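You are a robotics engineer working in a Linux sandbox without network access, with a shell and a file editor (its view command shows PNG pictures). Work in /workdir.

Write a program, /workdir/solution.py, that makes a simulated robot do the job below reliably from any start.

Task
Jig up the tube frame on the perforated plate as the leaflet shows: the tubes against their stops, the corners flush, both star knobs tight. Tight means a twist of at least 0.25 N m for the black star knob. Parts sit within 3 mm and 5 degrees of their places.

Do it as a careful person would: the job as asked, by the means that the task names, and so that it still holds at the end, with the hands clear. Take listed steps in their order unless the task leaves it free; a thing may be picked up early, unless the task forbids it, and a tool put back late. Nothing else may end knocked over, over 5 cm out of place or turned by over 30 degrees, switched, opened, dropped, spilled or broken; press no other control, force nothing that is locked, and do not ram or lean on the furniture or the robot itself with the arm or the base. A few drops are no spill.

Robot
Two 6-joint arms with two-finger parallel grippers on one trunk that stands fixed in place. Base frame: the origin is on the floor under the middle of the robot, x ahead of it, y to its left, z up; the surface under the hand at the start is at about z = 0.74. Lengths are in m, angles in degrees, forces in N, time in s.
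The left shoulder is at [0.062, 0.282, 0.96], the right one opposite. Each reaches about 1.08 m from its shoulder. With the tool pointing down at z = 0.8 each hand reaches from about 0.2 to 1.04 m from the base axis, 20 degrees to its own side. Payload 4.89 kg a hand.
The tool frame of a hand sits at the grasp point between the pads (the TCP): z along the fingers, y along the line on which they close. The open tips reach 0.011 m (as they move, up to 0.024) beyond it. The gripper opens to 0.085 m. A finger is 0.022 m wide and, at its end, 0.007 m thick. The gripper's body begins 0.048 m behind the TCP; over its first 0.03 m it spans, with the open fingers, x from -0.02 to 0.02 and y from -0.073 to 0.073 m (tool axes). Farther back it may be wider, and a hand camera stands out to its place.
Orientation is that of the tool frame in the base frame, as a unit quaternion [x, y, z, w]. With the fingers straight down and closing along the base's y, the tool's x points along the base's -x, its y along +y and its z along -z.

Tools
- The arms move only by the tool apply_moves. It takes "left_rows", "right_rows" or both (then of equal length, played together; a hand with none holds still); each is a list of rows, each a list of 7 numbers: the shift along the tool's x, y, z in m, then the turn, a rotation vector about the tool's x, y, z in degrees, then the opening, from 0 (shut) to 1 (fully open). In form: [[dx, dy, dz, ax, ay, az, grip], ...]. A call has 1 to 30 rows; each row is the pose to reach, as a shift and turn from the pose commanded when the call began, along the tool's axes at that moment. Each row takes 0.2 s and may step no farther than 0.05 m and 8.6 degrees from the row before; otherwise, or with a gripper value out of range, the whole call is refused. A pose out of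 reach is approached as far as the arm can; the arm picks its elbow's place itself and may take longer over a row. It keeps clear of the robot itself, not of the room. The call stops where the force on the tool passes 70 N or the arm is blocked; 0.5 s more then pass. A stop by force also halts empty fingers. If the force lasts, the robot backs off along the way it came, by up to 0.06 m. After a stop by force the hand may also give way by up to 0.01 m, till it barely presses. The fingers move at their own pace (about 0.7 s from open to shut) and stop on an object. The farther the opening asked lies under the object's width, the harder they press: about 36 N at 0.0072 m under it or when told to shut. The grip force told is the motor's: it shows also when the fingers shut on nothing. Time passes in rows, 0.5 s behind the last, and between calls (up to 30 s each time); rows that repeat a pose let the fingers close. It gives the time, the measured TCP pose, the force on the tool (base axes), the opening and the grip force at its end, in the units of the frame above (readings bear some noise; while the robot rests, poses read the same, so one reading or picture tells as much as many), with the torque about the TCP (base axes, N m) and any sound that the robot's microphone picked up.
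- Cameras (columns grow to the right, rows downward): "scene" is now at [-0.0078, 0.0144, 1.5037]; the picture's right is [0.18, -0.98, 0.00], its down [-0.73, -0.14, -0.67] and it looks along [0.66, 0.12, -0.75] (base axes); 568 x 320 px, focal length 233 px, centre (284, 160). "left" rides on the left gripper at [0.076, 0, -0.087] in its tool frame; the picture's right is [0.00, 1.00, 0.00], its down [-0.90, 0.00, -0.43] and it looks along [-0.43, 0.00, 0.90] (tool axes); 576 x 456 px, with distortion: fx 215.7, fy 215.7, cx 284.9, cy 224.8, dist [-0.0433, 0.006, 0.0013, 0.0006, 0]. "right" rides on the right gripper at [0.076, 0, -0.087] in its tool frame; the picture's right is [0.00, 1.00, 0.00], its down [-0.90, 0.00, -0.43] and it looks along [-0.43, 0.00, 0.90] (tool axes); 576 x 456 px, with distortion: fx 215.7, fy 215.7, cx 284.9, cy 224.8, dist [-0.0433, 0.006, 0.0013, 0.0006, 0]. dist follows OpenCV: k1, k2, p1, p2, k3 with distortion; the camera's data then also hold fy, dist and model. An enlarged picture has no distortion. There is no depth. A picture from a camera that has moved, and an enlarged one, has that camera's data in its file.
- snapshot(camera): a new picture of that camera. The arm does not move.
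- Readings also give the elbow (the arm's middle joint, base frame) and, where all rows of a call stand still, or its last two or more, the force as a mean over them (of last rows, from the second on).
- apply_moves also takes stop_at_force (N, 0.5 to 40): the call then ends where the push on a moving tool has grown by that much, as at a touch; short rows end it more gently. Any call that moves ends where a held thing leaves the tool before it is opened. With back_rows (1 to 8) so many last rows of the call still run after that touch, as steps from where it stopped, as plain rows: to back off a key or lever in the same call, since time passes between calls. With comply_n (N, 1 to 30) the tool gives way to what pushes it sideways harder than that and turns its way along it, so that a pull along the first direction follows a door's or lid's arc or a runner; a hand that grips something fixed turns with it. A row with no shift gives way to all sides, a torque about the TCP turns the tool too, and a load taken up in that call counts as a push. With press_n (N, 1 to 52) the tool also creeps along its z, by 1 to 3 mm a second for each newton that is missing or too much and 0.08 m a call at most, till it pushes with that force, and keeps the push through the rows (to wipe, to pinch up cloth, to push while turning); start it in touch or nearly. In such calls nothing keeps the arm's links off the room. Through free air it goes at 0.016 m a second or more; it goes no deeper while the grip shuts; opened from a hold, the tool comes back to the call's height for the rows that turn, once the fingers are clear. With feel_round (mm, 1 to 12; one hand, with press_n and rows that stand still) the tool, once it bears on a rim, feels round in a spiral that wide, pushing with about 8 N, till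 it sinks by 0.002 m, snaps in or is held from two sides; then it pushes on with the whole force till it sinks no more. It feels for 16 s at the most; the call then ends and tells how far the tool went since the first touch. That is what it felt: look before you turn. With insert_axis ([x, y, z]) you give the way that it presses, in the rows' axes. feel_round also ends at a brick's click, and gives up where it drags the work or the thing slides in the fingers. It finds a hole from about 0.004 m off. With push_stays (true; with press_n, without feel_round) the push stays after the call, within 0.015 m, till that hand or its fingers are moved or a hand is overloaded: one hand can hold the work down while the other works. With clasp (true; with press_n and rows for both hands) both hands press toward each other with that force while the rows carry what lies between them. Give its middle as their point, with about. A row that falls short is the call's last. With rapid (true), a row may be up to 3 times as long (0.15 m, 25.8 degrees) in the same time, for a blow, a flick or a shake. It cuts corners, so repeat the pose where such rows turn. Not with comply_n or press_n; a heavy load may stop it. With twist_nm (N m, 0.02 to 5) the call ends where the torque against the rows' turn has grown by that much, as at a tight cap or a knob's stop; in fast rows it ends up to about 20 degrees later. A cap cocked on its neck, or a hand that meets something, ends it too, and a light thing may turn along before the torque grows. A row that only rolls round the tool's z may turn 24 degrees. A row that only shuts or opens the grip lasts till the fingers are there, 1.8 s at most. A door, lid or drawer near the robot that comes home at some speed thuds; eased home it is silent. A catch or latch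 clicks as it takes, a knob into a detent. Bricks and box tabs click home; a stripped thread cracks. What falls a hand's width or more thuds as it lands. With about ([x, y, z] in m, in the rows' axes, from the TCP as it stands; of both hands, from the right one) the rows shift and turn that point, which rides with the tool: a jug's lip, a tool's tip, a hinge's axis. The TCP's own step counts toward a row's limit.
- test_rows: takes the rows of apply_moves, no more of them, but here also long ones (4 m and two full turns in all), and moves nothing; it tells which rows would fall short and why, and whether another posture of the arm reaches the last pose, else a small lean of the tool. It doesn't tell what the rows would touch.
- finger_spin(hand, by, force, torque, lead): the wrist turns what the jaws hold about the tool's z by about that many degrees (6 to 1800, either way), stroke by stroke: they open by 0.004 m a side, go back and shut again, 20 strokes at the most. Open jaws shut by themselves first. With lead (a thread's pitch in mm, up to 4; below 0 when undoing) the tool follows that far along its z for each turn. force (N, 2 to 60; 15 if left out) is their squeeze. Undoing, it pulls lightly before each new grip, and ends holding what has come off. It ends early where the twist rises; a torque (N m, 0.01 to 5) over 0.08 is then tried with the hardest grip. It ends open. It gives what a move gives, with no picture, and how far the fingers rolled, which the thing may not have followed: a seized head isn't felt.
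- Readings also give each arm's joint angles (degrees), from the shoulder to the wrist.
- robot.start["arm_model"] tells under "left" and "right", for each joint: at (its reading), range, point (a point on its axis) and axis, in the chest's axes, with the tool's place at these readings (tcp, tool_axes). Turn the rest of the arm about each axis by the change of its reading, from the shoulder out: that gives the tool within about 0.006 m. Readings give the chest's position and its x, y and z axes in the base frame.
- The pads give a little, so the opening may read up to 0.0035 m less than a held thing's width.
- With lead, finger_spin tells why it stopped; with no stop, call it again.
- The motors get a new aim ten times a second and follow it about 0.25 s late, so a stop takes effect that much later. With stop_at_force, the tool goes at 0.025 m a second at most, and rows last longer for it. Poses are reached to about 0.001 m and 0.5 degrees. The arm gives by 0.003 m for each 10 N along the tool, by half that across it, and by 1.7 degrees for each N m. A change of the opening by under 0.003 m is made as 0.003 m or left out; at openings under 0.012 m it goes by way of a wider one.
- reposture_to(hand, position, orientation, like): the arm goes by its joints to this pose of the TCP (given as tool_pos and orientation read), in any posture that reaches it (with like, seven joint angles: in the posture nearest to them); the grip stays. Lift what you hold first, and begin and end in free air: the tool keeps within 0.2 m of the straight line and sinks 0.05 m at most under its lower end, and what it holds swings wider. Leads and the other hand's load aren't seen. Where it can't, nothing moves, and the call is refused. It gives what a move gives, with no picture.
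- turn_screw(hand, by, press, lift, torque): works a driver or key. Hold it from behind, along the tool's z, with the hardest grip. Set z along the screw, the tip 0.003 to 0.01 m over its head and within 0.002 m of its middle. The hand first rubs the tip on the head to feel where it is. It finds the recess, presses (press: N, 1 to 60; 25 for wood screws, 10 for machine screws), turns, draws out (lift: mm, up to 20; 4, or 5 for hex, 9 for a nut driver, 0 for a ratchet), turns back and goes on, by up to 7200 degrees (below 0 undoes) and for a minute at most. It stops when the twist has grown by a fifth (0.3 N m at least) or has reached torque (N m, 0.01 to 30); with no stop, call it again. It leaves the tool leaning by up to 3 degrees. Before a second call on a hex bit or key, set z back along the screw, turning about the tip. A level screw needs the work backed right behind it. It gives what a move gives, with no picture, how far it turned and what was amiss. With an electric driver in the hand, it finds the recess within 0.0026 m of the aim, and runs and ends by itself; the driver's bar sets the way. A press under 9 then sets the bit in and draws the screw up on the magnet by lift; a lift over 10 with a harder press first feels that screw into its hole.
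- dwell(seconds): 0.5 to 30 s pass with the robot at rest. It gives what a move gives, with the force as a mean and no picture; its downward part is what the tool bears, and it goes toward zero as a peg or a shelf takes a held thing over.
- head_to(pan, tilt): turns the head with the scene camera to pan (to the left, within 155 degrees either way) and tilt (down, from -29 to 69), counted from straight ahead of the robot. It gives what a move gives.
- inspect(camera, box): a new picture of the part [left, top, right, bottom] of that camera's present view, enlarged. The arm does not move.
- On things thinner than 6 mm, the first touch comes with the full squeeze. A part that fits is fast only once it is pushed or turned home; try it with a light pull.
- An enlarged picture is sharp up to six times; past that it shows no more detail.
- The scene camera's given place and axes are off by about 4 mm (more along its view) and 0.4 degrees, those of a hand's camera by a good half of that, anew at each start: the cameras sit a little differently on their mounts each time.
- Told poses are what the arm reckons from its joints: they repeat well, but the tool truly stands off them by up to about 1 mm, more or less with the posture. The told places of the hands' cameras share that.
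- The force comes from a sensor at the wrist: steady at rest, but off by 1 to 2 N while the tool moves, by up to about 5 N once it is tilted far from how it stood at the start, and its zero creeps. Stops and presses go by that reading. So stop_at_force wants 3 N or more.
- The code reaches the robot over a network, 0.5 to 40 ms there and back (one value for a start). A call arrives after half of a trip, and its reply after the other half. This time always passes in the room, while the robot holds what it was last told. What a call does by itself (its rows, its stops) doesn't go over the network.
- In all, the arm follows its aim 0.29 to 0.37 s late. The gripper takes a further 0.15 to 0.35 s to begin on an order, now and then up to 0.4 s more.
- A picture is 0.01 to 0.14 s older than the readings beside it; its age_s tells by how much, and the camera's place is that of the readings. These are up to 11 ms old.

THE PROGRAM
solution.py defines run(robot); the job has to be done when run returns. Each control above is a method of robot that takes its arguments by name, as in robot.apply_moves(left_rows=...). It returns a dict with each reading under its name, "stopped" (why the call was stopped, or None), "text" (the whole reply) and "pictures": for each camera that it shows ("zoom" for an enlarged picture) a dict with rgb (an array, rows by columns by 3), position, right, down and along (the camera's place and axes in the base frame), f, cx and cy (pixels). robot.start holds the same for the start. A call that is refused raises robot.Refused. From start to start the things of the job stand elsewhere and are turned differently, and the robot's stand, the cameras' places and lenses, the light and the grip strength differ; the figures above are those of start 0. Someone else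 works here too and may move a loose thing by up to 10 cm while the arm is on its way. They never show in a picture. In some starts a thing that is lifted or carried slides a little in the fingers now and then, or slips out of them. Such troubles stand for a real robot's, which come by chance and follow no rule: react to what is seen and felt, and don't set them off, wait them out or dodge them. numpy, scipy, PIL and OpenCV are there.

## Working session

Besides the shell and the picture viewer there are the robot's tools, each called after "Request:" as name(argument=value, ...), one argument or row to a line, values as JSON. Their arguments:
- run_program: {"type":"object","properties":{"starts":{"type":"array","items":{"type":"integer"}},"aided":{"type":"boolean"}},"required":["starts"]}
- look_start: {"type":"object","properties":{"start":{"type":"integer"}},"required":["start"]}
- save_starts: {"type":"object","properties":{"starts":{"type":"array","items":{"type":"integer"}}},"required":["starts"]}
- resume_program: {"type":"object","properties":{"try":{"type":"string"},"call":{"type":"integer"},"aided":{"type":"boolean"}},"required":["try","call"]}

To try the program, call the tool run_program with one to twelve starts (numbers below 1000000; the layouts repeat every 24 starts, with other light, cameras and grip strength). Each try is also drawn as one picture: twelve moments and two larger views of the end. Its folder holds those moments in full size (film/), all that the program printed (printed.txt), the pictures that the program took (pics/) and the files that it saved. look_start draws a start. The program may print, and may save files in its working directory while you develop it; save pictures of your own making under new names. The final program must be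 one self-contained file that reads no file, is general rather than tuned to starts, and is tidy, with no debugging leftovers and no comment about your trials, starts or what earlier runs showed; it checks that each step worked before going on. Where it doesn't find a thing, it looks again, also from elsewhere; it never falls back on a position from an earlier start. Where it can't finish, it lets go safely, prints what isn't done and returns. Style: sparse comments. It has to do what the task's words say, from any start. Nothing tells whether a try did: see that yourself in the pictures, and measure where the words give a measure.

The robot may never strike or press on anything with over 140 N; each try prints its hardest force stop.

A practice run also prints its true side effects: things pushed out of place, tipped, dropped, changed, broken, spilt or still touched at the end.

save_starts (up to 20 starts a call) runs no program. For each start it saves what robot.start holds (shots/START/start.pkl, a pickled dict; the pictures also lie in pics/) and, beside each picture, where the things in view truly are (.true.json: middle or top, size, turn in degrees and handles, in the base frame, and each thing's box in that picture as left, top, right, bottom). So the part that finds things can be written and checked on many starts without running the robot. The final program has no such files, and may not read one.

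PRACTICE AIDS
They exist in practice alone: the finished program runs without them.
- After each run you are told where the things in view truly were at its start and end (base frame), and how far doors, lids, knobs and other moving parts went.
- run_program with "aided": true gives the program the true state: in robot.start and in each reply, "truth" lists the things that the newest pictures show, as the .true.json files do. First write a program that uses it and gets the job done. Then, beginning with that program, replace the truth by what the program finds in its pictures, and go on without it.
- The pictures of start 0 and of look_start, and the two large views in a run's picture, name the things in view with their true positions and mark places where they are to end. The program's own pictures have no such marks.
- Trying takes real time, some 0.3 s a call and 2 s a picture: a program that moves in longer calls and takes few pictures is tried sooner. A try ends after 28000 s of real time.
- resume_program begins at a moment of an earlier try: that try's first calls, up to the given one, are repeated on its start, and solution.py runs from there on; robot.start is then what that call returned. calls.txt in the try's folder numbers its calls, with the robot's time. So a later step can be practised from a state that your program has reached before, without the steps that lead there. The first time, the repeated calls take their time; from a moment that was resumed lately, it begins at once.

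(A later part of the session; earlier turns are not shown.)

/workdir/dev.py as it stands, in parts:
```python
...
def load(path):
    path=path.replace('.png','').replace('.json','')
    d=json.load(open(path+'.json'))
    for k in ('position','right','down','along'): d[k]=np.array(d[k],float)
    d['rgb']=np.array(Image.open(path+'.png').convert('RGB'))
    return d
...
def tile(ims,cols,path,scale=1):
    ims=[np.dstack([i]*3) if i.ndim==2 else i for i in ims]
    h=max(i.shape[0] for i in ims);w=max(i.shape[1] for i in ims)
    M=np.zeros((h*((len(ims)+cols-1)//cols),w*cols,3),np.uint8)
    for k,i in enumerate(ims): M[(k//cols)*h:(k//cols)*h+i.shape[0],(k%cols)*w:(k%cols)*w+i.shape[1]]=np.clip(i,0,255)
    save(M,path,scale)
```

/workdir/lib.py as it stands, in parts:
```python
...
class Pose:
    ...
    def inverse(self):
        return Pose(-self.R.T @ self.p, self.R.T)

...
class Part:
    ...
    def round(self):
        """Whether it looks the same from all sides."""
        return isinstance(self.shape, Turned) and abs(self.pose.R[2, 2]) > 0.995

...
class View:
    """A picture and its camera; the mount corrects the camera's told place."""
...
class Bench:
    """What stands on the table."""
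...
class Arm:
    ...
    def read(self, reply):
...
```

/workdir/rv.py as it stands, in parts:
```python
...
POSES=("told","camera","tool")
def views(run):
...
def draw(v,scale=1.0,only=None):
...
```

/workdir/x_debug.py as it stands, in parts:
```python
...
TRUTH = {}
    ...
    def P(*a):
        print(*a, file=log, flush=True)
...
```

```bash
cd /workdir && cat x_debug.py x_inject.py ed.py lg.py rv.py dd.py dev.py
```

```text
# ======== development logging only
import pickle as _pickle, time as _time
_run = run
TRUTH = {}
def run(robot):
    log = open("log.txt", "w"); views = []; events = []
    def P(*a):
        print(*a, file=log, flush=True)
    np.set_printoptions(precision=4, suppress=True, linewidth=200)
    play, look = Arm.play, Arm.look
    class Tap:
        def __getattr__(self, n): return getattr(robot, n)
        def inspect(self, **k):
            r = robot.inspect(**k); TRUTH[len(views)] = r.get("truth") or []; return r
    def _play(self, rows, **o):
        r = play(self, rows, **o)
        P(f"  t{r['t']:.1f} {self.side[0]} n{len(rows)} {o or ''} aim {self.aim[:3]} {self.aim[3:].round(1)} w{self.opening*1e3:.1f} F{self.force.round(1)} T{self.torque.round(2)}", r["stopped"] or "", r.get("sound") or "")
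        if "feel_round" in o or "twist_nm" in o: P("     ", [l for l in r["text"].splitlines() if not l.startswith(("left_", "right_", "chest", "head", "t:"))])
        return r
    def _look(self, *a, **k):
        v = look(self, *a, **k); v.n = len(views)
        w = copy.copy(v); w.rgb = v.rgb.astype(np.uint8); w.free = v.free > 0; w.frame = None; w.tensors = {}; w.colours = {}
        views.append(dict(state={k: (x.p, x.R) if isinstance(x, Pose) else x for k, x in w.__dict__.items()}, side=self.side, t=self.reply["t"], truth=TRUTH.get(v.n)))
        P(f"  look #{v.n}")
        return v
    Arm.play, Arm.look = _play, _look
    def show(x):
        if isinstance(x, Part): return f"<{x.kind} {x.middle} b{x.bearing:.1f} t{np.degrees(np.arccos(np.clip(x.pose.R[2,2],-1,1))):.0f} m{x.merit:.2f}>"
        if isinstance(x, Pose): return f"<{x.p} {turn_of(x.R).round(1)}>"
        if isinstance(x, Transfer): return f"[{x.arm.side} {show(x.part)} pick{x.pick} place{x.place} open{x.grasp.opening:.3f} c{x.cost:.1f}]"
        if isinstance(x, Drag): return f"[{x.arm.side} {show(x.part)} pick{x.pick} shift{x.shift} c{x.cost:.1f}]"
        if isinstance(x, View): return f"#{x.n}"
        if isinstance(x, list) and x: return f"{len(x)}x{show(x[0])}"
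        return str(x) if isinstance(x, (str, float, int, bool, np.ndarray, np.bool_, type(None))) else type(x).__name__
    def note(kind, v, **k): views[v.n].setdefault("notes", []).append(dict(what=kind, **k))
    pk = lambda p: p and (p.kind, p.pose.p, p.pose.R, p.merit)
    def state(b): return dict(plate=(b.plate.p, b.plate.R), rack=pk(b.rack), leaflet=pk(b.leaflet), bare=b.bare, loose=[pk(p) for p in b.loose], placed=[pk(p) for p in b.placed], misses=list(b.misses))
    def wrap_(name):
        f = getattr(Job, name)
        def g(self, *a, **k):
            P(name, *map(show, a))
            if name in ("study", "search", "step_toward"):
                events.append(dict(what=name, bench=state(self.bench), n=len(views), args=[pk(p) for p in a[0]] if name == "study" else pk(a[0]) if name == "step_toward" else None, arm=self.arm.side)); e = events[-1]
            try: r = f(self, *a, **k)
            except Exception as x:
                P(" !", name, repr(x)); raise
            if r is not None: P(" ->", name, show(r))
            if name == "study":
                e["result"] = pk(r); c = (r or a[0][0]).middle; rel = lambda c: ((np.array(c) - [*self.bench.plate.p[:2], TABLE]) * 1e3).round().astype(int)
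                T = [t for i in range(e["n"], len(views)) for t in TRUTH.get(i, []) if np.linalg.norm(t["centre"] - c) < .03]
                t = min(T, key=lambda t: np.linalg.norm(t["centre"] - c), default=None)
                line = f"STUDY {a[0][0].kind} g{a[0][0].merit:.2f} at {rel(c)} -> " + (f"{r.kind} t{np.degrees(np.arccos(np.clip(r.pose.R[2,2],-1,1))):.0f} m{r.merit:.2f}" if r else "None") + (f" | true t{t['tilt']} err {((c - t['centre']) * 1e3).round().astype(int)}" if t else "")
                P(line); print(line)
            if name == "search":
                P("   missing", {k: self.bench.missing(k) for k in COUNTS if self.bench.missing(k)}, "plate", show(self.bench.plate)); [P("   ", show(p)) for p in self.bench.loose]
            if name == "as_seen": note("target", a[0], part=r.kind, pose=(r.pose.p, r.pose.R), goal=(a[1].pose.p, a[1].pose.R), plate=(self.bench.plate.p, self.bench.plate.R))
            return r
        setattr(Job, name, g)
    for n in "look_again search study step_toward take look_at as_seen insert set_down fit_in drag check empty_hand tighten".split(): wrap_(n)
    G = globals(); fh, cf = G["fit_held"], G["confirmed"]
    def _fh(view, load):
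        r = fh(view, load); d = r.p - load.pose.p
        P("   held", load.kind, "d", (d * 1e3).round(2), "turn", turn_of(r.R @ load.pose.R.T).round(1))
        note("held", view, part=load.kind, before=(load.pose.p, load.pose.R), pose=(r.p, r.R)); return r
    def _cf(view, part, span):
        r = cf(view, part, span)
        if view.camera.p[2] < 1.08:
            P("   confirmed", show(r), "d", None if r is None else ((r.middle - part.middle) * 1e3).round(2))
            note("confirm", view, part=part.kind, before=(part.pose.p, part.pose.R), pose=r and (r.pose.p, r.pose.R))
        return r
    G["fit_held"], G["confirmed"] = _fh, _cf
    try: _run(Tap())
    finally: _pickle.dump(views, open("views.pkl", "wb")); _pickle.dump(events, open("events.pkl", "wb"))


# ======== development: let parts go on the way, and skip a step that fails
_run2 = run
def run(robot):
    rng = np.random.default_rng(int(sum(robot.start["left_tool_pos"]) * 1e4 + robot.start["pictures"]["left"]["rgb"].mean() * 100) + SEED)
    S = dict(arm=None, done=set(), n=0)
    fit, play, proceed = Job.fit_in, Arm.play, Job.proceed
    def _fit(self, aim, goal):
        k = self.goals.index(goal); S["job"] = self
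        if k not in S["done"] and S["n"] < MOST:
            S["done"].add(k)
            if rng.random() < CHANCE.get(goal.kind, .3): S["arm"] = self.arm; S["late"] = rng.random() < LATE; S["share"] = rng.uniform(.3, 1) if not S["late"] else rng.uniform(0, .9)
        try: return fit(self, aim, goal)
        finally: S["arm"] = None
    def _play(self, rows, **o):
        if S["arm"] is self and not o:
            job = S["job"]; P = np.array([self.tool.to_world(np.array(r[:3])) for r in rows])
            moving = np.linalg.norm(np.diff(np.vstack([self.tool.p, P])[:, :2], axis=0), axis=1) > .004
            near = np.flatnonzero(moving) if S["late"] else np.arange(len(P))
            if len(near):
                k = near[int(S["share"] * len(near))]; S["arm"] = None; S["n"] += 1
                g = min((self.opening + .012) / FULL_OPENING, 1)
                R = [[float(v) for v in r] + [float(self.grip if i < k else g)] for i, r in enumerate(rows[:k + 2])]
                self.grip = g
                self.read(robot.apply_moves(**{self.side + "_rows": R}))
                kind = job.load.kind; job.load = None
                raise Surprise(f"DROPPED {kind} at {((P[k] - [*job.bench.plate.p[:2], TABLE]) * 1e3).round().astype(int)}")
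        return play(self, rows, **o)
    def _proceed(self, goal):
        if self.goals.index(goal) >= UNTIL: raise Unfinished("dev end")
        try: proceed(self, goal); S["bad"] = 0
        except Surprise as e:
            S["bad"] = S.get("bad", 0) + 1
            if S["bad"] < 3 or "within reach" not in str(e): raise
            print("SKIP", goal.kind); S["bad"] = 0
            self.bench.placed.append(goal); self.tight.append(goal)
            if not self.bench.missing(goal.kind) >= 0: self.bench.loose.remove([p for p in self.bench.loose if p.kind == goal.kind][0])
    Job.fit_in, Arm.play, Job.proceed = _fit, _play, _proceed
    _run2(robot)
def sub(f,*pairs):
    import glob
    p=glob.glob(f'/workdir/src/p{f}_*.py')[0]; s=open(p).read()
    for a,b in zip(pairs[::2],pairs[1::2]):
        assert s.count(a)==1,(s.count(a),a)
        s=s.replace(a,b)
    open(p,'w').write(s)
import sys,re
# lg.py run start_pattern nth nlines
run,pat,nth,n=sys.argv[1],sys.argv[2],int(sys.argv[3]),int(sys.argv[4]); back=int(sys.argv[5]) if len(sys.argv)>5 else 0
L=open(f'runs/{run}/log.txt').read().splitlines()
idx=[i for i,l in enumerate(L) if re.search(pat,l)]
i=idx[nth]
for l in L[max(i-back,0):i+n]:
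    if l.startswith(('as_seen','look_at','  look')): 
        if l.startswith('  look'): print(l,end=';')
        continue
    l=re.sub(r'stopped in row (\d+) \(\w+ hand\): (.{0,28}).*',r'STOP\1 \2',l).replace("{'stop_at_force': ","{f").replace('aim ','')
    print(re.sub(r'\s+',' ',l)[:230])
"""views of a run"""
import pickle,sys
from lib import *
from dev import *
from ds import overlay
POSES=("told","camera","tool")
def views(run):
    out=[]
    for d in pickle.load(open(f'runs/{run}/views.pkl','rb')):
        v=View.__new__(View)
        for k,x in d['state'].items(): setattr(v,k,Pose(*x) if k in POSES and x is not None else x)
        v.rgb=v.rgb.astype(np.float32); v.free=v.free.astype(np.float32)
        v.frame=np.zeros_like(v.free); v.frame[2:-2,2:-2]=1
        v.tensors={};v.colours={};v.notes=d.get('notes',[]);v.side=d['side'];v.t=d['t']
        out.append(v)
    return out
def draw(v,scale=1.0,only=None):
    im=np.ascontiguousarray(np.clip(v.rgb*(0.8+.2*v.free[...,None]),0,255).astype(np.uint8))
    im=cv2.resize(im,None,fx=scale,fy=scale,interpolation=cv2.INTER_CUBIC)
    for n in v.notes:
        if only and n['what'] not in only: continue
        for key,col in (('before',(255,255,0)),('pose',(0,255,0))):
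            if n.get(key) is None or (n['what']=='target'): continue
            p=Pose(*n[key]); held=n['what']=='held'
            if held: p=v.tool@p
            _,uv,_,_=v.outline(SHAPES[n['part']],p,held)
            for q in uv: cv2.circle(im,(int(round(q[0]*scale-.5)),int(round(q[1]*scale-.5))),1 if key=='pose' else 0,col,-1)
    cv2.putText(im,f"#{v.n}",(4,16),0,0.6,(255,0,255),2)
    return im
if __name__=="__main__":
    V=views(sys.argv[1]); ids=[int(a) for a in sys.argv[2:]]
    ims=[draw(V[i]) for i in ids]; print([i.shape for i in ims])
    tile(ims,2,'v/a.png')
from rv import *
def cases(run):
    V=views(run); D=pickle.load(open(f'runs/{run}/drops.pkl','rb'))
    for d in D:
        d['V']=V[d['views'][0]:d['views'][1]]
    return D
def crop(v,p,half=0.11,size=300):
    c=v.project(np.array(p)); h=half/v.pixel_size(np.array(p)); k=size/(2*h)
    M=np.array([[k,0,size/2-k*(c[0]-.5)],[0,k,size/2-k*(c[1]-.5)]])
    return np.ascontiguousarray(np.clip(cv2.warpAffine(v.rgb,M,(size,size),flags=cv2.INTER_CUBIC),0,255).astype(np.uint8))
def nearest(V,p,k=0):
    p=np.array(p)
    return sorted([v for v in V if v.shows(p[None])[0]],key=lambda v:np.linalg.norm(v.camera.p-p+[0.05,0,0]))[k]
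if __name__=="__main__":
    ims=[]
    for s in range(12):
        for i,d in enumerate(cases(f'021_start{s}')):
            if d['drop'] is not None:
                p=d['drop'][1].copy(); p[2]=.79
                im=crop(nearest(d['V'],p),p,0.13); cv2.putText(im,f"{s}.{i} {d['drop'][0]}",(3,14),0,.5,(255,0,255),2); ims.append(im)
    tile(ims,5,'v/a.png')
import numpy as np, json, cv2, glob, pickle
from PIL import Image
def load(path):
    path=path.replace('.png','').replace('.json','')
    d=json.load(open(path+'.json'))
    for k in ('position','right','down','along'): d[k]=np.array(d[k],float)
    d['rgb']=np.array(Image.open(path+'.png').convert('RGB'))
    return d
def save(im,path,scale=1):
    im=np.clip(im,0,255).astype(np.uint8)
    if scale!=1: im=cv2.resize(im,None,fx=scale,fy=scale,interpolation=cv2.INTER_CUBIC if scale>1 else cv2.INTER_AREA)
    Image.fromarray(im).save(path)
def tile(ims,cols,path,scale=1):
    ims=[np.dstack([i]*3) if i.ndim==2 else i for i in ims]
    h=max(i.shape[0] for i in ims);w=max(i.shape[1] for i in ims)
    M=np.zeros((h*((len(ims)+cols-1)//cols),w*cols,3),np.uint8)
    for k,i in enumerate(ims): M[(k//cols)*h:(k//cols)*h+i.shape[0],(k%cols)*w:(k%cols)*w+i.shape[1]]=np.clip(i,0,255)
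    save(M,path,scale)
```

```bash
cd /workdir && ls runs | tail -12; for s in 24 26 28 29; do echo "== $s"; cat runs/023_start$s/printed.txt | cut -c1-150 | head -70; done
```

```text
021_start7
021_start8
021_start9
022_start5
023_start24
023_start25
023_start26
023_start28
023_start29
023_start30
023_start31
023_start34
== 24
DROPPED stop at [-25 280 108]; looking again
STUDY stop g0.70 at [-25 281  26] -> stop t0 m1.16 | true t0 err [1 1 0]
DROPPED stop at [ -9 213 101]; looking again
STUDY stop g0.58 at [-112  186   12] -> stop t90 m0.96 | true t90 err [ 0  1 -1]
the stop is no longer there; looking again
STUDY stop g0.58 at [-112  188   12] -> stop t90 m0.96 | true t90 err [ 0  0 -1]
the stop was missed; looking again
STUDY stop g0.59 at [-111  188   12] -> stop t90 m0.99 | true t90 err [ 0  0 -1]
the stop is no longer there; looking again
STUDY stop g0.60 at [-113  188   12] -> stop t90 m1.00 | true t90 err [0 1 0]
the stop is no longer there; looking again
STUDY stop g0.58 at [-110  188   12] -> stop t90 m0.95 | true t90 err [1 1 0]
the stop is no longer there; looking again
STUDY stop g0.57 at [-108  187   12] -> stop t90 m1.04 | true t90 err [0 1 0]
the stop is no longer there; looking again
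STUDY stop g0.57 at [-107  187   12] -> stop t90 m0.95 | true t90 err [0 1 0]
no stop is within reach; looking again
STUDY stop g0.57 at [-107  187   12] -> stop t90 m0.93 | true t90 err [0 1 0]
SKIP stop
DROPPED pin at [-180  259  129]; looking again
no pin is within reach; looking again
no pin is within reach; looking again
SKIP pin
DROPPED long tube at [ -67 -295   96]; looking again
STUDY long tube g0.82 at [ -34 -295   12] -> long tube t0 m1.50 | true t0 err [1 0 0]
the hand fell short; looking again
DROPPED short tube at [  54 -388  147]; looking again
STUDY short tube g0.75 at [  83 -383   12] -> short tube t0 m1.63 | true t0 err [0 1 0]
the hand fell short; looking again
DROPPED bar at [ 24 430 149]; looking again
STUDY bar g0.77 at [ 27 431   6] -> bar t0 m1.73 | true t0 err [1 1 0]
DROPPED ring at [-161  513  143]; looking again
STUDY ring g0.79 at [-179  535    4] -> ring t0 m1.18 | true t180 err [1 1 0]
DROPPED knob at [ 21 125 154]; looking again
STUDY knob g0.64 at [ 75 232  22] -> knob t90 m0.64
STUDY knob g0.50 at [454 286  17] -> knob t139 m1.04
the knob is no longer there; looking again
STUDY knob g0.62 at [ 76 232  14] -> knob t29 m1.01
no knob is within reach; looking again
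SKIP knob
no knob is within reach; looking again
no knob is within reach; looking again
SKIP knob
The frame is jigged up and both knobs are tight.
== 26
DROPPED stop at [-75 230 119]; looking again
STUDY stop g0.83 at [-75 231  26] -> stop t0 m1.12 | true t0 err [0 1 0]
STUDY pin g0.77 at [ 10 494  11] -> pin t90 m1.19 | true t90 err [ 0 -1  0]
DROPPED stop at [-75 279  97]; looking again
STUDY stop g0.80 at [-75 280  26] -> stop t0 m1.26 | true t0 err [0 0 0]
STUDY pin g0.77 at [ 10 495  11] -> pin t90 m1.17 | true t90 err [0 0 0]
DROPPED long tube at [ -20 -277  128]; looking again
STUDY long tube g0.81 at [  13 -277   12] -> long tube t0 m1.78 | true t0 err [0 0 0]
DROPPED long tube at [ -49 -200  161]; looking again
STUDY long tube g0.80 at [  -6 -227   12] -> long tube t0 m1.74 | true t0 err [1 0 0]
DROPPED short tube at [-41  57 153]; looking again
STUDY short tube g0.64 at [-4 54 66] -> short tube t11 m1.35 | true t12 err [ 0  0 -1]
DROPPED short tube at [ 172 -338   92]; looking again
STUDY short tube g0.75 at [ 199 -351   12] -> short tube t0 m1.67 | true t0 err [0 0 0]
DROPPED cross plate at [  16 -511  146]; looking again
STUDY cross plate g0.79 at [  17 -512    5] -> cross plate t0 m1.85
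DROPPED bar at [-53 345 149]; looking again
STUDY bar g0.73 at [-96 339   6] -> bar t0 m1.79 | true t0 err [0 0 0]
DROPPED knob at [  9 -69 153]; looking again
STUDY knob g0.53 at [-46 -52  79] -> None
STUDY knob g0.42 at [-52  34  66] -> None
STUDY knob g0.39 at [ 50 -64  66] -> None
STUDY knob g0.33 at [34 56 79] -> None
STUDY knob g0.32 at [ 13 -37  64] -> knob t90 m0.27
the knob is no longer there; looking again
STUDY knob g0.73 at [  14 -340   22] -> knob t90 m0.70
the knob is no longer there; looking again
STUDY knob g0.74 at [  14 -340   22] -> knob t90 m0.70
the knob is no longer there; looking again
STUDY knob g0.73 at [  14 -341   22] -> knob t90 m0.64
Stopped: a knob could not be put in place
Not done: knob at F3
== 28
DROPPED stop at [-25 230 102]; looking again
STUDY stop g0.79 at [-24 230  26] -> stop t0 m1.37 | true t0 err [0 0 0]
DROPPED stop at [-25 281  96]; looking again
STUDY stop g0.76 at [-24 281  26] -> stop t0 m1.31 | true t0 err [0 1 0]
DROPPED stop at [-10 182 124]; looking again
STUDY stop g0.72 at [ -5 218  36] -> stop t90 m1.25 | true t90 err [ 0  1 -1]
DROPPED stop at [ 96 130 124]; looking again
STUDY stop g0.62 at [ 95 145  62] -> stop t0 m1.04 | true t0 err [1 1 0]
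the stop was missed; looking again
STUDY stop g0.59 at [12 82 56] -> None | true t90 err [0 0 1]
STUDY stop g0.46 at [ 420 -622   20] -> None
STUDY stop g0.39 at [428 618  20] -> None
STUDY stop g0.38 at [ 380 -616   20] -> None
STUDY stop g0.33 at [-110 -114   86] -> None
STUDY stop g0.29 at [90 86 64] -> None | true t0 err [-10 -14  20]
SKIP stop
DROPPED long tube at [ -52 -280  153]; looking again
STUDY long tube g0.79 at [ -19 -278   12] -> long tube t0 m1.35 | true t0 err [-1  1  0]
DROPPED ring at [ 73 212 142]; looking again
STUDY ring g0.29 at [ -78 -136   93] -> None
STUDY ring g0.27 at [ -24 -150   70] -> None
STUDY ring g0.22 at [  24 -148   70] -> None
no ring is within reach; looking again
STUDY ring g0.30 at [ -78 -136   93] -> None
STUDY ring g0.27 at [ -24 -150   70] -> None
STUDY ring g0.23 at [  70 -150   70] -> None
STUDY ring g0.23 at [  24 -148   70] -> None
no ring is within reach; looking again
STUDY ring g0.30 at [ -78 -136   93] -> None
STUDY ring g0.27 at [ -24 -150   70] -> None
STUDY ring g0.23 at [  24 -148   70] -> None
no ring is within reach; looking again
STUDY ring g0.29 at [ -78 -136   93] -> None
STUDY ring g0.26 at [ -24 -150   70] -> None
STUDY ring g0.22 at [  70 -150   70] -> None
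no ring is within reach; looking again
STUDY ring g0.29 at [ -78 -136   93] -> None
STUDY ring g0.26 at [ -24 -150   70] -> None
STUDY ring g0.23 at [  24 -148   70] -> None
Stopped: a ring could not be put in place
Not done: ring at F3, knob at B3, knob at F3
== 29
DROPPED stop at [-125  229   97]; looking again
STUDY stop g0.78 at [-125  230   26] -> stop t0 m1.34 | true t0 err [0 1 0]
DROPPED stop at [-25 228 101]; looking again
STUDY stop g0.77 at [-25 230  26] -> stop t0 m1.37 | true t0 err [0 0 0]
DROPPED stop at [-75 279 164]; looking again
STUDY stop g0.74 at [-75 280  26] -> stop t0 m1.35 | true t0 err [0 1 0]
stopped in row 5 (left hand): the held thing left the tool; the commanded pose is now the measured one; looking again
STUDY stop g0.68 at [-138  364   12] -> stop t90 m1.13 | true t90 err [-1  0 -1]
stopped in row 5 (left hand): the held thing left the tool; the commanded pose is now the measured one; looking again
STUDY stop g0.78 at [ 97 292  20] -> stop t0 m1.41 | true t0 err [-1  1  0]
stopped in row 7 (left hand): the held thing left the tool; the commanded pose is now the measured one; looking again
STUDY stop g0.66 at [-41 240  36] -> stop t90 m1.27 | true t91 err [ 0  1 -1]
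DROPPED stop at [-14 518 108]; looking again
STUDY stop g0.68 at [-36 544  12] -> stop t90 m1.10 | true t90 err [ 0  1 -1]
stopped in row 5 (left hand): the held thing left the tool; the commanded pose is now the measured one; looking again
STUDY short tube g0.48 at [376 270 101] -> None
STUDY short tube g0.42 at [-149 -374   17] -> short tube t47 m1.43 | true t135 err [-1  1  1]
the hand fell short; looking again
the hand fell short; looking again
the hand fell short; looking again
the hand fell short; looking again
Stopped: a short tube could not be put in place
Not done: short tube at A3, short tube at G3, cross plate at D3, bar at B3, bar at F3, ring at B3, ring at F3, knob at B3, knob at F3
```

```bash
cd /workdir && ls runs/023_start25 runs/023_start24; cat runs/023_start25/printed.txt | head; python lg.py 023_start24 "fell short" 0 2 14; echo; python lg.py 023_start24 "fell short" 2 2 12;  echo; python lg.py 023_start29 "fell short" 0 2 14
```

```text
runs/023_start24:
calls.txt
events.pkl
film
film.png
log.txt
pics
printed.txt
solution.py
views.pkl

runs/023_start25:
log.txt
pics
printed.txt
solution.py
DROPPED stop at [-74 229  97]; looking again
STUDY stop g0.73 at [-75 230  26] -> stop t0 m1.21 | true t0 err [-1 -1  0]
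DROPPED stop at [-126  230  101]; looking again
STUDY stop g0.75 at [-125  230   26] -> stop t0 m1.18 | true t0 err [-1  0  0]
DROPPED stop at [-106  213  164]; looking again
STUDY stop g0.73 at [-111  227   44] -> stop t0 m1.26 | true t0 err [ 0 -1  0]
DROPPED stop at [ 51  24 126]; looking again
STUDY stop g0.53 at [50 80 54] -> stop t90 m0.87 | true t90 err [-1  0 -1]
stopped in row 7 (left hand): the held thing left the tool; the commanded pose is now the measured one; looking again
STUDY stop g0.57 at [ 27 153  54] -> stop t90 m0.84 | true t90 err [-1 -1 -1]
 missing {} plate <[0.6948 0.1003 0.782 ] [0. 0. 0.3]>
 <cross plate [ 0.7513 -0.4267 0.745 ] b30.9 t0 m0.72>
 <bar [0.5924 0.495 0.746 ] b49.7 t0 m0.80>
 <bar [0.7194 0.531 0.746 ] b81.9 t0 m0.78>
 <short tube [ 0.628 -0.2788 0.7525] b-0.2 t0 m0.75>
 <short tube [ 0.7816 -0.2825 0.7525] b10.0 t0 m0.71>
 <knob [0.8628 0.3965 0.753 ] b0.0 t0 m0.43>
 <knob [0.7678 0.3156 0.753 ] b0.0 t0 m0.36>
 <ring [0.5349 0.6136 0.7445] b0.0 t0 m0.62>
 <ring [0.7803 0.4081 0.7445] b0.0 t0 m0.56>
 <long tube [ 0.6611 -0.1947 0.7525] b-0.1 t0 m1.50>
 t1335.2 r n11 [0.7692 0.1009 0.9314] [26. -0.2] w85.2 F[-0.3 -0.5 -0.9] T[ 0.04 -0.05 0. ] 
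check <long tube [0.7698 0.1007 0.7945] b90.3 t0 m0.00>
 t1336.5 r n6 [0.7687 0.0995 1.0002] [26. 0.5] w85.2 F[ 0.1 0.1 -1.1] T[-0.03 0.02 0. ] 
 ! check Surprise('the hand fell short')
look_again


 missing {} plate <[0.7944 0.1007 0.782 ] [0. 0. 0.4]>
 <cross plate [ 0.8309 -0.3967 0.745 ] b76.9 t0 m0.76>
 <bar [0.7355 0.5104 0.746 ] b3.5 t0 m0.73>
 <bar [0.9228 0.5769 0.746 ] b76.6 t0 m0.71>
 <short tube [ 0.8836 -0.2433 0.7525] b-33.8 t0 m0.73>
 <knob [0.9185 0.3027 0.753 ] b0.0 t0 m0.50>
 <knob [1.0182 0.4516 0.753 ] b0.0 t0 m0.49>
 <ring [0.8349 0.5867 0.7445] b0.0 t0 m0.55>
 <ring [0.734 0.6033 0.7445] b0.0 t0 m0.47>
 <short tube [ 0.6454 -0.2737 0.7573] b-53.7 t47 m1.43>
 t1222.7 r n12 [ 0.4191 -0.6192 1.0514] [-0. 0.1] w85.1 F[-0.1 0.4 -0.1] T[ 0. -0.01 -0.05] 
 t1227.3 l n18 [0.8696 0.1021 0.9292] [-11.5 -0.2] w85.1 F[0. 1.7 0.3] T[-0.26 -0.01 0.03] 
check <long tube [0.8694 0.1012 0.7945] b90.4 t0 m0.00>
 t1228.9 l n6 [0.8695 0.103 1.0212] [-11.5 0.1] w85.1 F[0.2 1.2 1. ] T[-0.16 0.02 0.01] 
 ! check Surprise('the hand fell short')
look_againTraceback (most recent call last):
  File "/workdir/lg.py", line 6, in <module>
    i=idx[nth]
      ~~~^^^^^
IndexError: list index out of range
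```

```bash
cd /workdir && for s in 25 30 31 34; do echo "== $s"; ls -la runs/023_start$s | head -8; tail -3 runs/023_start$s/log.txt | cut -c1-200; cat runs/023_start$s/printed.txt | cut -c1-150| tail -22; done; for s in 24 26 28 29; do tail -1 runs/023_start$s/log.txt | cut -c1-100; ls -la runs/023_start$s/log.txt; done
```

```text
== 25
total 184
drwxr-xr-x  4 agent agent  4096 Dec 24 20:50 .
drwxr-xr-x 58 agent agent  4096 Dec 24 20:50 ..
drwxr-xr-x  2 agent agent 20480 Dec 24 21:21 .link
-rw-r--r--  1 agent agent 48717 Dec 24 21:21 log.txt
drwxr-xr-x  2 agent agent 12288 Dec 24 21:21 pics
-rw-r--r--  1 agent agent   735 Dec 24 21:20 printed.txt
-rw-r--r--  1 agent agent 88560 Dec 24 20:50 solution.py
  look #128
  t816.4 r n6  aim [0.8649 0.024  0.97  ] [ 0.1 13.7] w85.1 F[ 1.4 -0.7  0.8] T[ 0.15  0.2  -0.03]  
  look #129
DROPPED stop at [-74 229  97]; looking again
STUDY stop g0.73 at [-75 230  26] -> stop t0 m1.21 | true t0 err [-1 -1  0]
DROPPED stop at [-126  230  101]; looking again
STUDY stop g0.75 at [-125  230   26] -> stop t0 m1.18 | true t0 err [-1  0  0]
DROPPED stop at [-106  213  164]; looking again
STUDY stop g0.73 at [-111  227   44] -> stop t0 m1.26 | true t0 err [ 0 -1  0]
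DROPPED stop at [ 51  24 126]; looking again
STUDY stop g0.53 at [50 80 54] -> stop t90 m0.87 | true t90 err [-1  0 -1]
stopped in row 7 (left hand): the held thing left the tool; the commanded pose is now the measured one; looking again
STUDY stop g0.57 at [ 27 153  54] -> stop t90 m0.84 | true t90 err [-1 -1 -1]
DROPPED pin at [150 156 131]; looking again
== 30
total 196
drwxr-xr-x  4 agent agent  4096 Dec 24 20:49 .
drwxr-xr-x 58 agent agent  4096 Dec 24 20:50 ..
drwxr-xr-x  2 agent agent 20480 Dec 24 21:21 .link
-rw-r--r--  1 agent agent 61426 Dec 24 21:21 log.txt
drwxr-xr-x  2 agent agent 12288 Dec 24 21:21 pics
-rw-r--r--  1 agent agent   403 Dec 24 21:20 printed.txt
-rw-r--r--  1 agent agent 88560 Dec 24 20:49 solution.py
  t859.7 r n7  aim [ 0.7437 -0.3801  1.0504] [-0.1 -0.2] w85.1 F[-0.8  0.  -0.7] T[ 0.01 -0.12  0.  ]  
  look #118
search 10x#109
DROPPED stop at [-82 190 119]; looking again
STUDY stop g0.72 at [-120  193   12] -> stop t90 m1.07 | true t90 err [ 0  1 -1]
DROPPED stop at [-74 279  77]; looking again
STUDY stop g0.71 at [-75 280  26] -> stop t0 m1.18 | true t0 err [0 0 0]
DROPPED pin at [ 50 139 106]; looking again
STUDY pin g0.62 at [ 50 136  66] -> pin t0 m1.11 | true t0 err [0 1 0]
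DROPPED bar at [-76 445 149]; looking again
== 31
total 188
drwxr-xr-x  4 agent agent  4096 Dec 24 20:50 .
drwxr-xr-x 58 agent agent  4096 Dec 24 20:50 ..
drwxr-xr-x  2 agent agent 20480 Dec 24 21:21 .link
-rw-r--r--  1 agent agent 48795 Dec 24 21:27 log.txt
drwxr-xr-x  2 agent agent 12288 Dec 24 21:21 pics
-rw-r--r--  1 agent agent   707 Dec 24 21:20 printed.txt
-rw-r--r--  1 agent agent 88560 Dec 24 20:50 solution.py
  t805.9 r n8  aim [ 0.6449 -0.4799  1.05  ] [ 0.2 -0.2] w85.1 F[ 0.4  0.6 -0.1] T[-0.07  0.06 -0.02]  
  look #133
search 10x#124
DROPPED stop at [-123   83  101]; looking again
STUDY stop g0.77 at [-145   77   12] -> stop t90 m1.17 | true t90 err [ 0  0 -1]
DROPPED stop at [-14  81 164]; looking again
STUDY stop g0.62 at [42 74 56] -> None | true t90 err [0 0 1]
STUDY stop g0.24 at [-108   88   86] -> None
no stop is within reach; looking again
STUDY stop g0.61 at [42 74 56] -> None | true t90 err [0 0 1]
STUDY stop g0.29 at [ 394 -634   20] -> None
no stop is within reach; looking again
STUDY stop g0.61 at [42 74 54] -> stop t90 m0.81 | true t90 err [ 0  0 -1]
DROPPED stop at [169 181  97]; looking again
STUDY stop g0.78 at [199 156  12] -> stop t90 m1.16 | true t90 err [ 1  0 -1]
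the stop is no longer there; looking again
== 34
total 152
drwxr-xr-x  4 agent agent  4096 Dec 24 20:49 .
drwxr-xr-x 58 agent agent  4096 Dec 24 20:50 ..
drwxr-xr-x  2 agent agent 16384 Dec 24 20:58 .link
-rw-r--r--  1 agent agent 27896 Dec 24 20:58 log.txt
drwxr-xr-x  2 agent agent  4096 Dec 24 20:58 pics
-rw-r--r--  1 agent agent   480 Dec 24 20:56 printed.txt
-rw-r--r--  1 agent agent 88560 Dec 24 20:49 solution.py
  look #83
  t442.9 r n7  aim [0.6236 0.0541 0.9702] [-0.1 -0.1] w85.1 F[-0.3  0.   0.1] T[-0.02 -0.06  0.  ]  
  look #84
DROPPED stop at [ 10 191 141]; looking again
STUDY stop g0.64 at [ 10 190  21] -> stop t35 m1.30 | true t35 err [-1  0  1]
DROPPED stop at [-26 280  99]; looking again
STUDY stop g0.73 at [-25 281  26] -> stop t0 m1.28 | true t0 err [0 0 0]
stopped in row 3 (left hand): the held thing left the tool; the commanded pose is now the measured one; looking again
STUDY stop g0.77 at [-26 282  26] -> stop t0 m1.24 | true t0 err [-1  0  0]
DROPPED stop at [-30  16 164]; looking again
  t2449.6 r n11  aim [ 0.4215 -0.6209  1.0491] [-0.1 -0.1] w85.2 F[ 0.7  1.6 -1.3] T[-0.27  0.1  -0.
-rw-r--r-- 1 agent agent 143946 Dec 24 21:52 runs/023_start24/log.txt
  t2117.5 r n11  aim [ 0.4199 -0.6202  1.0497] [ 0.  -0.1] w85.1 F[ 0.4 -0.3 -0.3] T[0.08 0.09 0.  ]
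-rw-r--r-- 1 agent agent 124124 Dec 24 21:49 runs/023_start26/log.txt
  t1752.8 r n17  aim [ 0.4178 -0.6195  1.0503] [-0.1  0.3] w85.1 F[-0.2  0.3 -0.3] T[-0.04 -0.03 -0.
-rw-r--r-- 1 agent agent 103203 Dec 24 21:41 runs/023_start28/log.txt
  t1374.5 l n18  aim [0.4201 0.6195 1.05  ] [-0.1 -0. ] w85.1 F[0.4 0.9 0. ] T[-0.13  0.03  0.03]  
-rw-r--r-- 1 agent agent 81052 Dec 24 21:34 runs/023_start29/log.txt
```

```bash
cd /workdir && free -m; cat /sys/fs/cgroup/memory.max /sys/fs/cgroup/memory.peak /sys/fs/cgroup/memory.events 2>/dev/null; nproc; df -h /workdir | tail -1; du -sh runs; ls runs/023_start31/.link | tail -3; ls runs/023_start31/pics | tail -2; ls -la runs/023_start24/*.pkl; ps aux --sort=-rss | head -5
```

```text
               total        used        free      shared  buff/cache   available
Mem:            3984         365        3468          13         383        3619
Swap:              0           0           0
2
/dev/vda        252G  6.2G   75G   8% /
4.8G	runs
in.tar
pid
up
442_zoom.json
442_zoom.png
-rw-r--r-- 1 agent agent     83683 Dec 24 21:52 runs/023_start24/events.pkl
-rw-r--r-- 1 agent agent 419667383 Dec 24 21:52 runs/023_start24/views.pkl
USER       PID %CPU %MEM    VSZ   RSS TTY      STAT START   TIME COMMAND
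root         1  0.6  0.3  65632 13632 ?        S<Ll 17:48   1:41 /process_api --firecracker-init --addr 0.0.0.0:2024 --max-ws-buffer-size 32768 --block-local-connections --log-vsock-port 5002 --control-vsock-port 5001 --listen-vsock-port 2024 --tcp-readiness-only --auth-required
agent    29890  0.0  0.1   7112  4232 ?        R    21:55   0:00 ps aux --sort=-rss
agent      443  0.0  0.0   6088  3552 ?        Ss   17:48   0:00 bash /dev/fd/3
```

```bash
cd /workdir && grep -n "no longer there\|missed" runs/023_start24/log.txt | head; python lg.py 023_start24 "no longer there" 0 2 8; python lg.py 023_start24 "was missed" 0 2 12; grep -B3 "confirmed None" runs/023_start24/log.txt | grep "look #"; grep -B3 "confirmed None" runs/023_start26/log.txt | grep "look #"; grep -B3 "confirmed None" runs/023_start31/log.txt | grep "look #"
```

```text
370: ! look_at Surprise('the stop is no longer there')
371: ! take Surprise('the stop is no longer there')
372: ! step_toward Surprise('the stop is no longer there')
435: ! drag Surprise('the stop was missed')
436: ! step_toward Surprise('the stop was missed')
508: ! look_at Surprise('the stop is no longer there')
509: ! take Surprise('the stop is no longer there')
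510: ! step_toward Surprise('the stop is no longer there')
581: ! look_at Surprise('the stop is no longer there')
582: ! take Surprise('the stop is no longer there')
 t348.5 l n10 {'press_n': 10} [0.5515 0.2941 0.7778] [77. 0.1] w0.0 F[-0.7 -0.1 5.2] T[ 0.06 0.04 -0.02] 
step_toward <stop [0.7953 0.0008 0.784 ] b0.0 t0 m0.00>
take [left <stop [0.5583 0.2925 0.7525] b-12.6 t90 m0.96> pick[ 0.5594 0.2974 0.7657 77.4132 -0. ] place[ 0.6448 0.4653 0.7657 90. 0. ] open0.050 c8.4]
 t350.2 l n2 [0.5511 0.294 0.8155] [77. -0.1] w0.0 F[ 0.4 -0.4 -0.3] T[ 0.05 0.06 -0.01] 
 t351.5 l n3 [0.5594 0.2977 0.8261] [77.5 -0.1] w50.0 F[-0.3 -0.3 -0.3] T[ 0.02 -0.05 -0.02] 
  look #62; confirmed None d None
 ! look_at Surprise('the stop is no longer there')
 ! take Surprise('the stop is no longer there')
 <pin [0.8501 0.5256 0.764 ] b0.0 t0 m0.51>
 <pin [0.5148 0.3604 0.764 ] b0.0 t0 m0.44>
 <stop [0.5832 0.2885 0.7525] b-14.0 t90 m0.96>
step_toward <stop [0.7953 0.0008 0.784 ] b0.0 t0 m0.00>
drag [left <stop [0.5832 0.2885 0.7525] b-14.0 t90 m0.96> pick[ 0.5841 0.2883 0.7884 76.0496 0. ] shift[-0.0243 0.006 0. ] c10.9]
 t432.6 l n13 [0.5846 0.2885 0.8487] [76. 0.2] w39.6 F[ 0.1 -0.6 0.5] T[0.07 0.02 0. ] 
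  look #77; confirmed <stop [0.5825 0.2872 0.7525] b-13.2 t90 m0.50> d [-0.65 -1.32 0. ]
 -> look_at [0. 0. 0.]
 t435.1 l n4 [0.5833 0.2876 0.8179] [76. -0.1] w0.0 F[ 0.2 -0.4 0.5] T[0.04 0.02 0. ] 
 t437.2 l n11 {f5} [0.5833 0.2863 0.8057] [76. -0.2] w0.0 F[0.5 0. 0.5] T[0. 0.03 0.01] STOP7 the force on the tool change
 ! drag Surprise('the stop was missed')
 ! step_toward Surprise('the stop was missed')
  look #62
  look #93
  look #109
  look #125
  look #141
  look #355
  look #250
  look #266
  look #282
  look #123
```

```bash
cd /workdir && cat > t_x.py <<'EOF'
from rv import *
import pickle
ims=[]
for run,ids in (('023_start24',[62,77,93,355]),('023_start26',[250,266])):
    V=views(run)
    for i in ids: ims.append(draw(V[i]))
    del V
tile(ims,3,'v/a.png')
EOF
python t_x.py; python lg.py 023_start24 "^drag" 0 14 0
```

```text
drag [left <stop [0.5824 0.2862 0.7525] b-13.0 t90 m0.96> pick[ 0.5756 0.2877 0.7884 77.0373 0. ] shift[-0.0244 0.0056 0. ] c12.3]
 t337.0 l n1 [0.7965 0.2006 0.8793] [-7.2 0.5] w34.8 F[-0.1 -0.3 -0.4] T[ 0.03 -0.01 -0.01] 
 t340.1 l n12 [0.5758 0.2875 0.8791] [77. 0.1] w40.0 F[ 0.1 -0.2 -0.1] T[ 0.03 -0.01 -0.01] 
 t341.5 l n4 [0.575 0.2874 0.8481] [77. -0.] w40.0 F[-0.4 0.1 0.7] T[-0.04 -0.06 0. ] 
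  look #61; confirmed <stop [0.582 0.2868 0.7525] b-12.6 t90 m0.42> d [-0.43 0.67 0. ]
 -> look_at [0. 0. 0.]
 t343.1 l n4 [0.5752 0.2886 0.8175] [77. 0.1] w0.0 F[ 0. -0.1 0.3] T[0.01 0.01 0.01] 
 t345.9 l n11 {f5} [0.575 0.2887 0.7878] [77. 0.] w0.0 F[-0.3 -0.6 0.3] T[0.09 0.02 0. ] STOP11 the force on the tool change
 t348.5 l n10 {'press_n': 10} [0.5515 0.2941 0.7778] [77. 0.1] w0.0 F[-0.7 -0.1 5.2] T[ 0.06 0.04 -0.02] 
step_toward <stop [0.7953 0.0008 0.784 ] b0.0 t0 m0.00>
take [left <stop [0.5583 0.2925 0.7525] b-12.6 t90 m0.96> pick[ 0.5594 0.2974 0.7657 77.4132 -0. ] place[ 0.6448 0.4653 0.7657 90. 0. ] open0.050 c8.4]
 t350.2 l n2 [0.5511 0.294 0.8155] [77. -0.1] w0.0 F[ 0.4 -0.4 -0.3] T[ 0.05 0.06 -0.01] 
```

View /workdir/v/a.png

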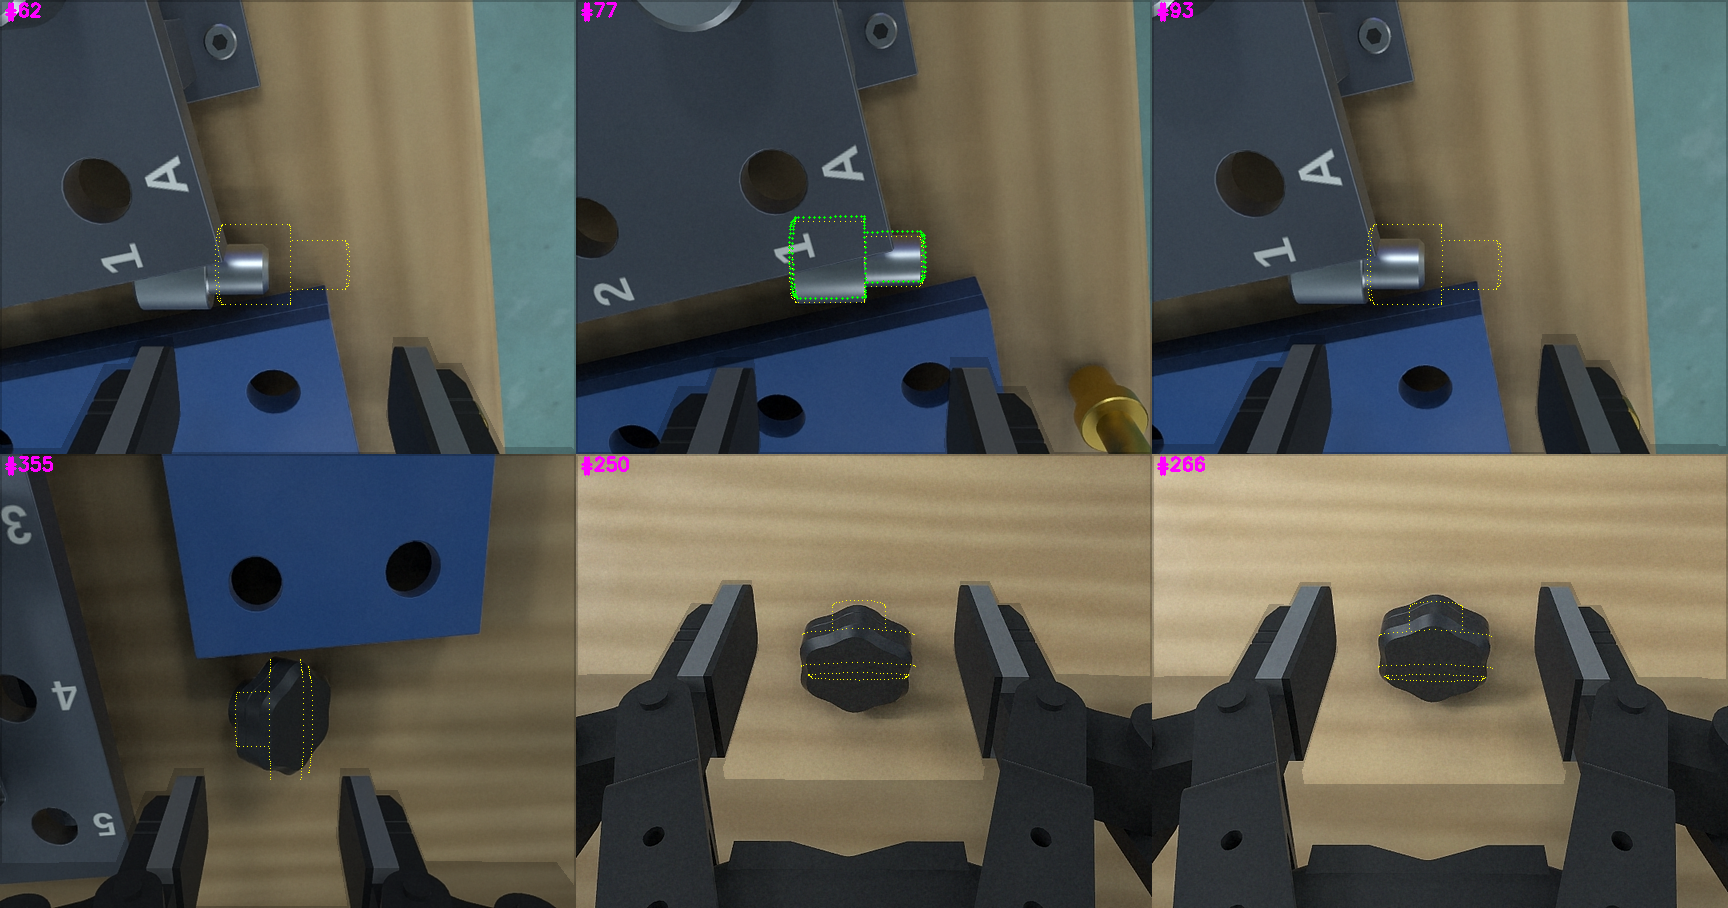

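```bash
cd /workdir && cat slips.py; for r in runs/0{17,18,19,20,21,23}_start*; do [ -f $r/log.txt ] && python - $r <<'EOF'
import sys,re
L=open(sys.argv[1]+'/log.txt').read().splitlines()
k=None;n=0;out=[];last=''
for l in L:
    m=re.match(r'(?:take|fit_in|put|carry\w*|move_part)\s.*?<([a-z ]+) \[',l)
    if m: k=m.group(1)
    if l.startswith('take'): n+=1
    if l.startswith('  t'):
        t=l.split()[0]
        if 'left the tool' in l: out.append(f"{k}#{n}@{t}")
print(sys.argv[1][5:],n,out)
EOF
done
```

```text
import sys,re,glob
import numpy as np
for f in sorted(sum((glob.glob(f'runs/{r}_start*/log.txt') for r in sys.argv[1:]),[])):
    L=open(f).read().splitlines(); n=0
    for i,l in enumerate(L):
        if l.startswith(' -> take ['): n+=1; kind=re.search(r'<([a-z ]+) \[',l)[1]; t0,p0=last
        m=re.match(r"  t(\S+) \w n(\d+).* aim \[(.*?)\]",l)
        if m:
            last=(float(m[1]),np.array(m[3].split(),float))
            if 'held thing left' in l: print(f[5:-8],'carry',n,kind,'dt',round(last[0]-t0,1),'from',p0,'d',((last[1]-p0)*1e3).round(),re.search(r'row \d+',l)[0],'of',m[2])
        if l.startswith('   held'):
            v=np.array(re.findall(r'-?\d+\.\d*',l),float)
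            if abs(v[:3]).max()>2 or abs(v[3:]).max()>3: print('     slide?',f[5:-8],'carry',n,l.strip())
    print(f[5:-8],'carries',n)
017_start0 11 []
017_start4 11 []
017_start5 11 []
020_start0 21 ['long tube#10@t288.9']
020_start1 19 []
020_start4 22 ['stop#6@t193.7']
020_start5 6 []
020_start7 21 []
021_start0 7 []
021_start1 15 []
021_start10 23 []
021_start11 20 []
021_start2 6 ['stop#4@t140.1']
021_start3 18 []
021_start4 22 ['pin#9@t260.3', 'short tube#16@t467.8']
021_start5 10 ['stop#1@t77.7']
021_start6 14 ['stop#2@t97.5', 'stop#6@t249.3']
021_start7 14 []
021_start8 25 ['stop#2@t97.3', 'short tube#13@t418.7']
021_start9 23 []
023_start24 35 []
023_start25 15 ['stop#11@t565.5']
023_start26 33 []
023_start28 25 []
023_start29 21 ['stop#7@t354.0', 'stop#8@t425.4', 'stop#10@t550.2', 'short tube#21@t1133.6']
023_start30 20 []
023_start31 13 []
023_start34 7 ['stop#5@t286.1']
```

```bash
cd /workdir && python - <<'EOF'
s=open('x_debug.py').read()
a=s.index("        w = copy.copy(v); w.rgb")
b=s.index("        P(f\"  look #{v.n}\")")
s=s[:a]+"""        views.append(dict(light=True, n=v.n, mount=self.mount and (self.mount.p, self.mount.R), tool=(v.tool.p, v.tool.R), opening=v.opening, told=(v.told.p, v.told.R), f=v.f, centre=v.centre, side=self.side, t=self.reply["t"], truth=TRUTH.get(v.n)))
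"""+s[b:]
s=s.replace("""            P(name, *map(show, a))
""","""            P(name, *map(show, a))
            if name in ("search", "step_toward", "tighten"): dump()
""")
s=s.replace("""    def wrap_(name):""","""    def dump(): _pickle.dump(views, open("views.pkl", "wb")); _pickle.dump(events, open("events.pkl", "wb"))
    def wrap_(name):""")
s=s.replace("""    finally: _pickle.dump(views, open("views.pkl", "wb")); _pickle.dump(events, open("events.pkl", "wb"))""",
"""    finally:
        import resource; dump(); P("rss", resource.getrusage(0).ru_maxrss // 1024, "cpu", round(_time.process_time()))""")
open('x_debug.py','w').write(s)
s=open('rv.py').read()
a=s.index("def views(run)"); b=s.index("def draw(")
s=s[:a]+'''class views:
    def __init__(self,run):
        self.D=pickle.load(open(f'runs/{run}/views.pkl','rb'))
        self.F=sorted(glob.glob(f'runs/{run}/pics/*_zoom.png'),key=lambda f:int(f.split('/')[-1].split('_')[0]))
    def __len__(self): return len(self.D)
    def __getitem__(self,i):
        if isinstance(i,slice): return [self[k] for k in range(*i.indices(len(self)))]
        d=self.D[i]
        if d.get('light'):
            R=d['told'][1]
            pic=dict(rgb=np.array(Image.open(self.F[i]).convert('RGB')),position=d['told'][0],right=R[:,0],down=R[:,1],along=R[:,2],f=d['f'],cx=d['centre'][0],cy=d['centre'][1])
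            v=View(pic,d['mount'] and Pose(*d['mount']),Pose(*d['tool']),d['opening']); v.n=i
        else:
            v=View.__new__(View)
            for k,x in d['state'].items(): setattr(v,k,Pose(*x) if k in POSES and x is not None else x)
            v.rgb=v.rgb.astype(np.float32); v.free=v.free.astype(np.float32)
            v.frame=np.zeros_like(v.free); v.frame[2:-2,2:-2]=1
            v.tensors={};v.colours={}
        v.notes=d.get('notes',[]);v.side=d['side'];v.t=d['t'];v.truth=d.get('truth')
        return v
def part(p): return p and Part(p[0],Pose(p[1],p[2]),p[3])
def bench_of(e):
    s=e['bench']; b=Bench(Pose(*s['plate'])); b.rack=part(s['rack']); b.leaflet=part(s['leaflet']); b.bare=s['bare']
    b.loose=[part(p) for p in s['loose']]; b.placed=[part(p) for p in s['placed']]; b.misses=list(s['misses']); return b
def events(run): return pickle.load(open(f'runs/{run}/events.pkl','rb'))
'''+s[b:]
open('rv.py','w').write(s)
EOF
# convert run 023 to the light form
cat > t_x.py <<'EOF'
from rv import *
for s in (24,26,28,29):
    run=f'023_start{s}'; V=views(run); out=[]
    print(len(V),len(V.F))
    for i,d in enumerate(V.D):
        st=d['state']; told=Pose(*st['told']); m=told.inverse()@Pose(*st['camera'])
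        if i%50==0: print(np.abs(np.array(Image.open(V.F[i]).convert('RGB')).astype(int)-st['rgb']).max(),end=' ')
        out.append(dict(light=True,n=i,mount=(m.p,m.R),tool=st['tool'],opening=st['opening'],told=st['told'],f=st['f'],centre=st['centre'],side=d['side'],t=d['t'],truth=d['truth'],notes=d.get('notes',[])))
    pickle.dump(out,open(f'runs/{run}/views_l.pkl','wb'))
EOF
python t_x.py; python lg.py 023_start28 "was missed" 0 2 10
```

```text
400 400
0 0 0 0 0 0 0 0 297 297
0 0 0 0 0 0 302 302
0 0 0 0 0 0 0 207 207
0 0 0 0 0 take [left <stop [0.6896 0.1445 0.802 ] b0.0 t0 m1.04> pick[ 0.6896 0.1445 0.8286 -15.5314 0. ] place[ 0.7449 0.2398 0.7866 -8.0314 0. ] open0.035 c0.0]
 t583.1 l n6 [0.6898 0.145 0.8886] [-15.7 -0.6] w35.6 F[-0.5 0. -0.1] T[-0.01 -0.08 -0.01] 
  look #97; confirmed <stop [0.6895 0.1443 0.802 ] b0.0 t0 m0.80> d [-0.07 -0.16 0. ]
 -> look_at [-0.0007 0.0012 0. ]
 t585.5 l n4 [0.6889 0.1442 0.8565] [-15.7 0.1] w35.6 F[-0.7 0.2 0. ] T[-0.02 -0.11 -0.01] 
 t588.3 l n9 {f6} [0.6903 0.1441 0.829 ] [-15.2 0.1] w35.6 F[-0.6 0.1 -0.3] T[-0.01 -0.11 0. ] 
 t590.0 l n1 [0.6903 0.144 0.829 ] [-15.2 -0. ] w0.0 F[-0.4 0.1 -0.5] T[-0.03 -0.07 -0.01] 
 t591.9 l n1 [0.6904 0.144 0.829 ] [-15.2 -0. ] w34.7 F[-0.4 0.1 -0.5] T[-0.01 -0.07 0. ] 
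 ! take Surprise('the stop was missed')
 ! step_toward Surprise('the stop was missed')
```

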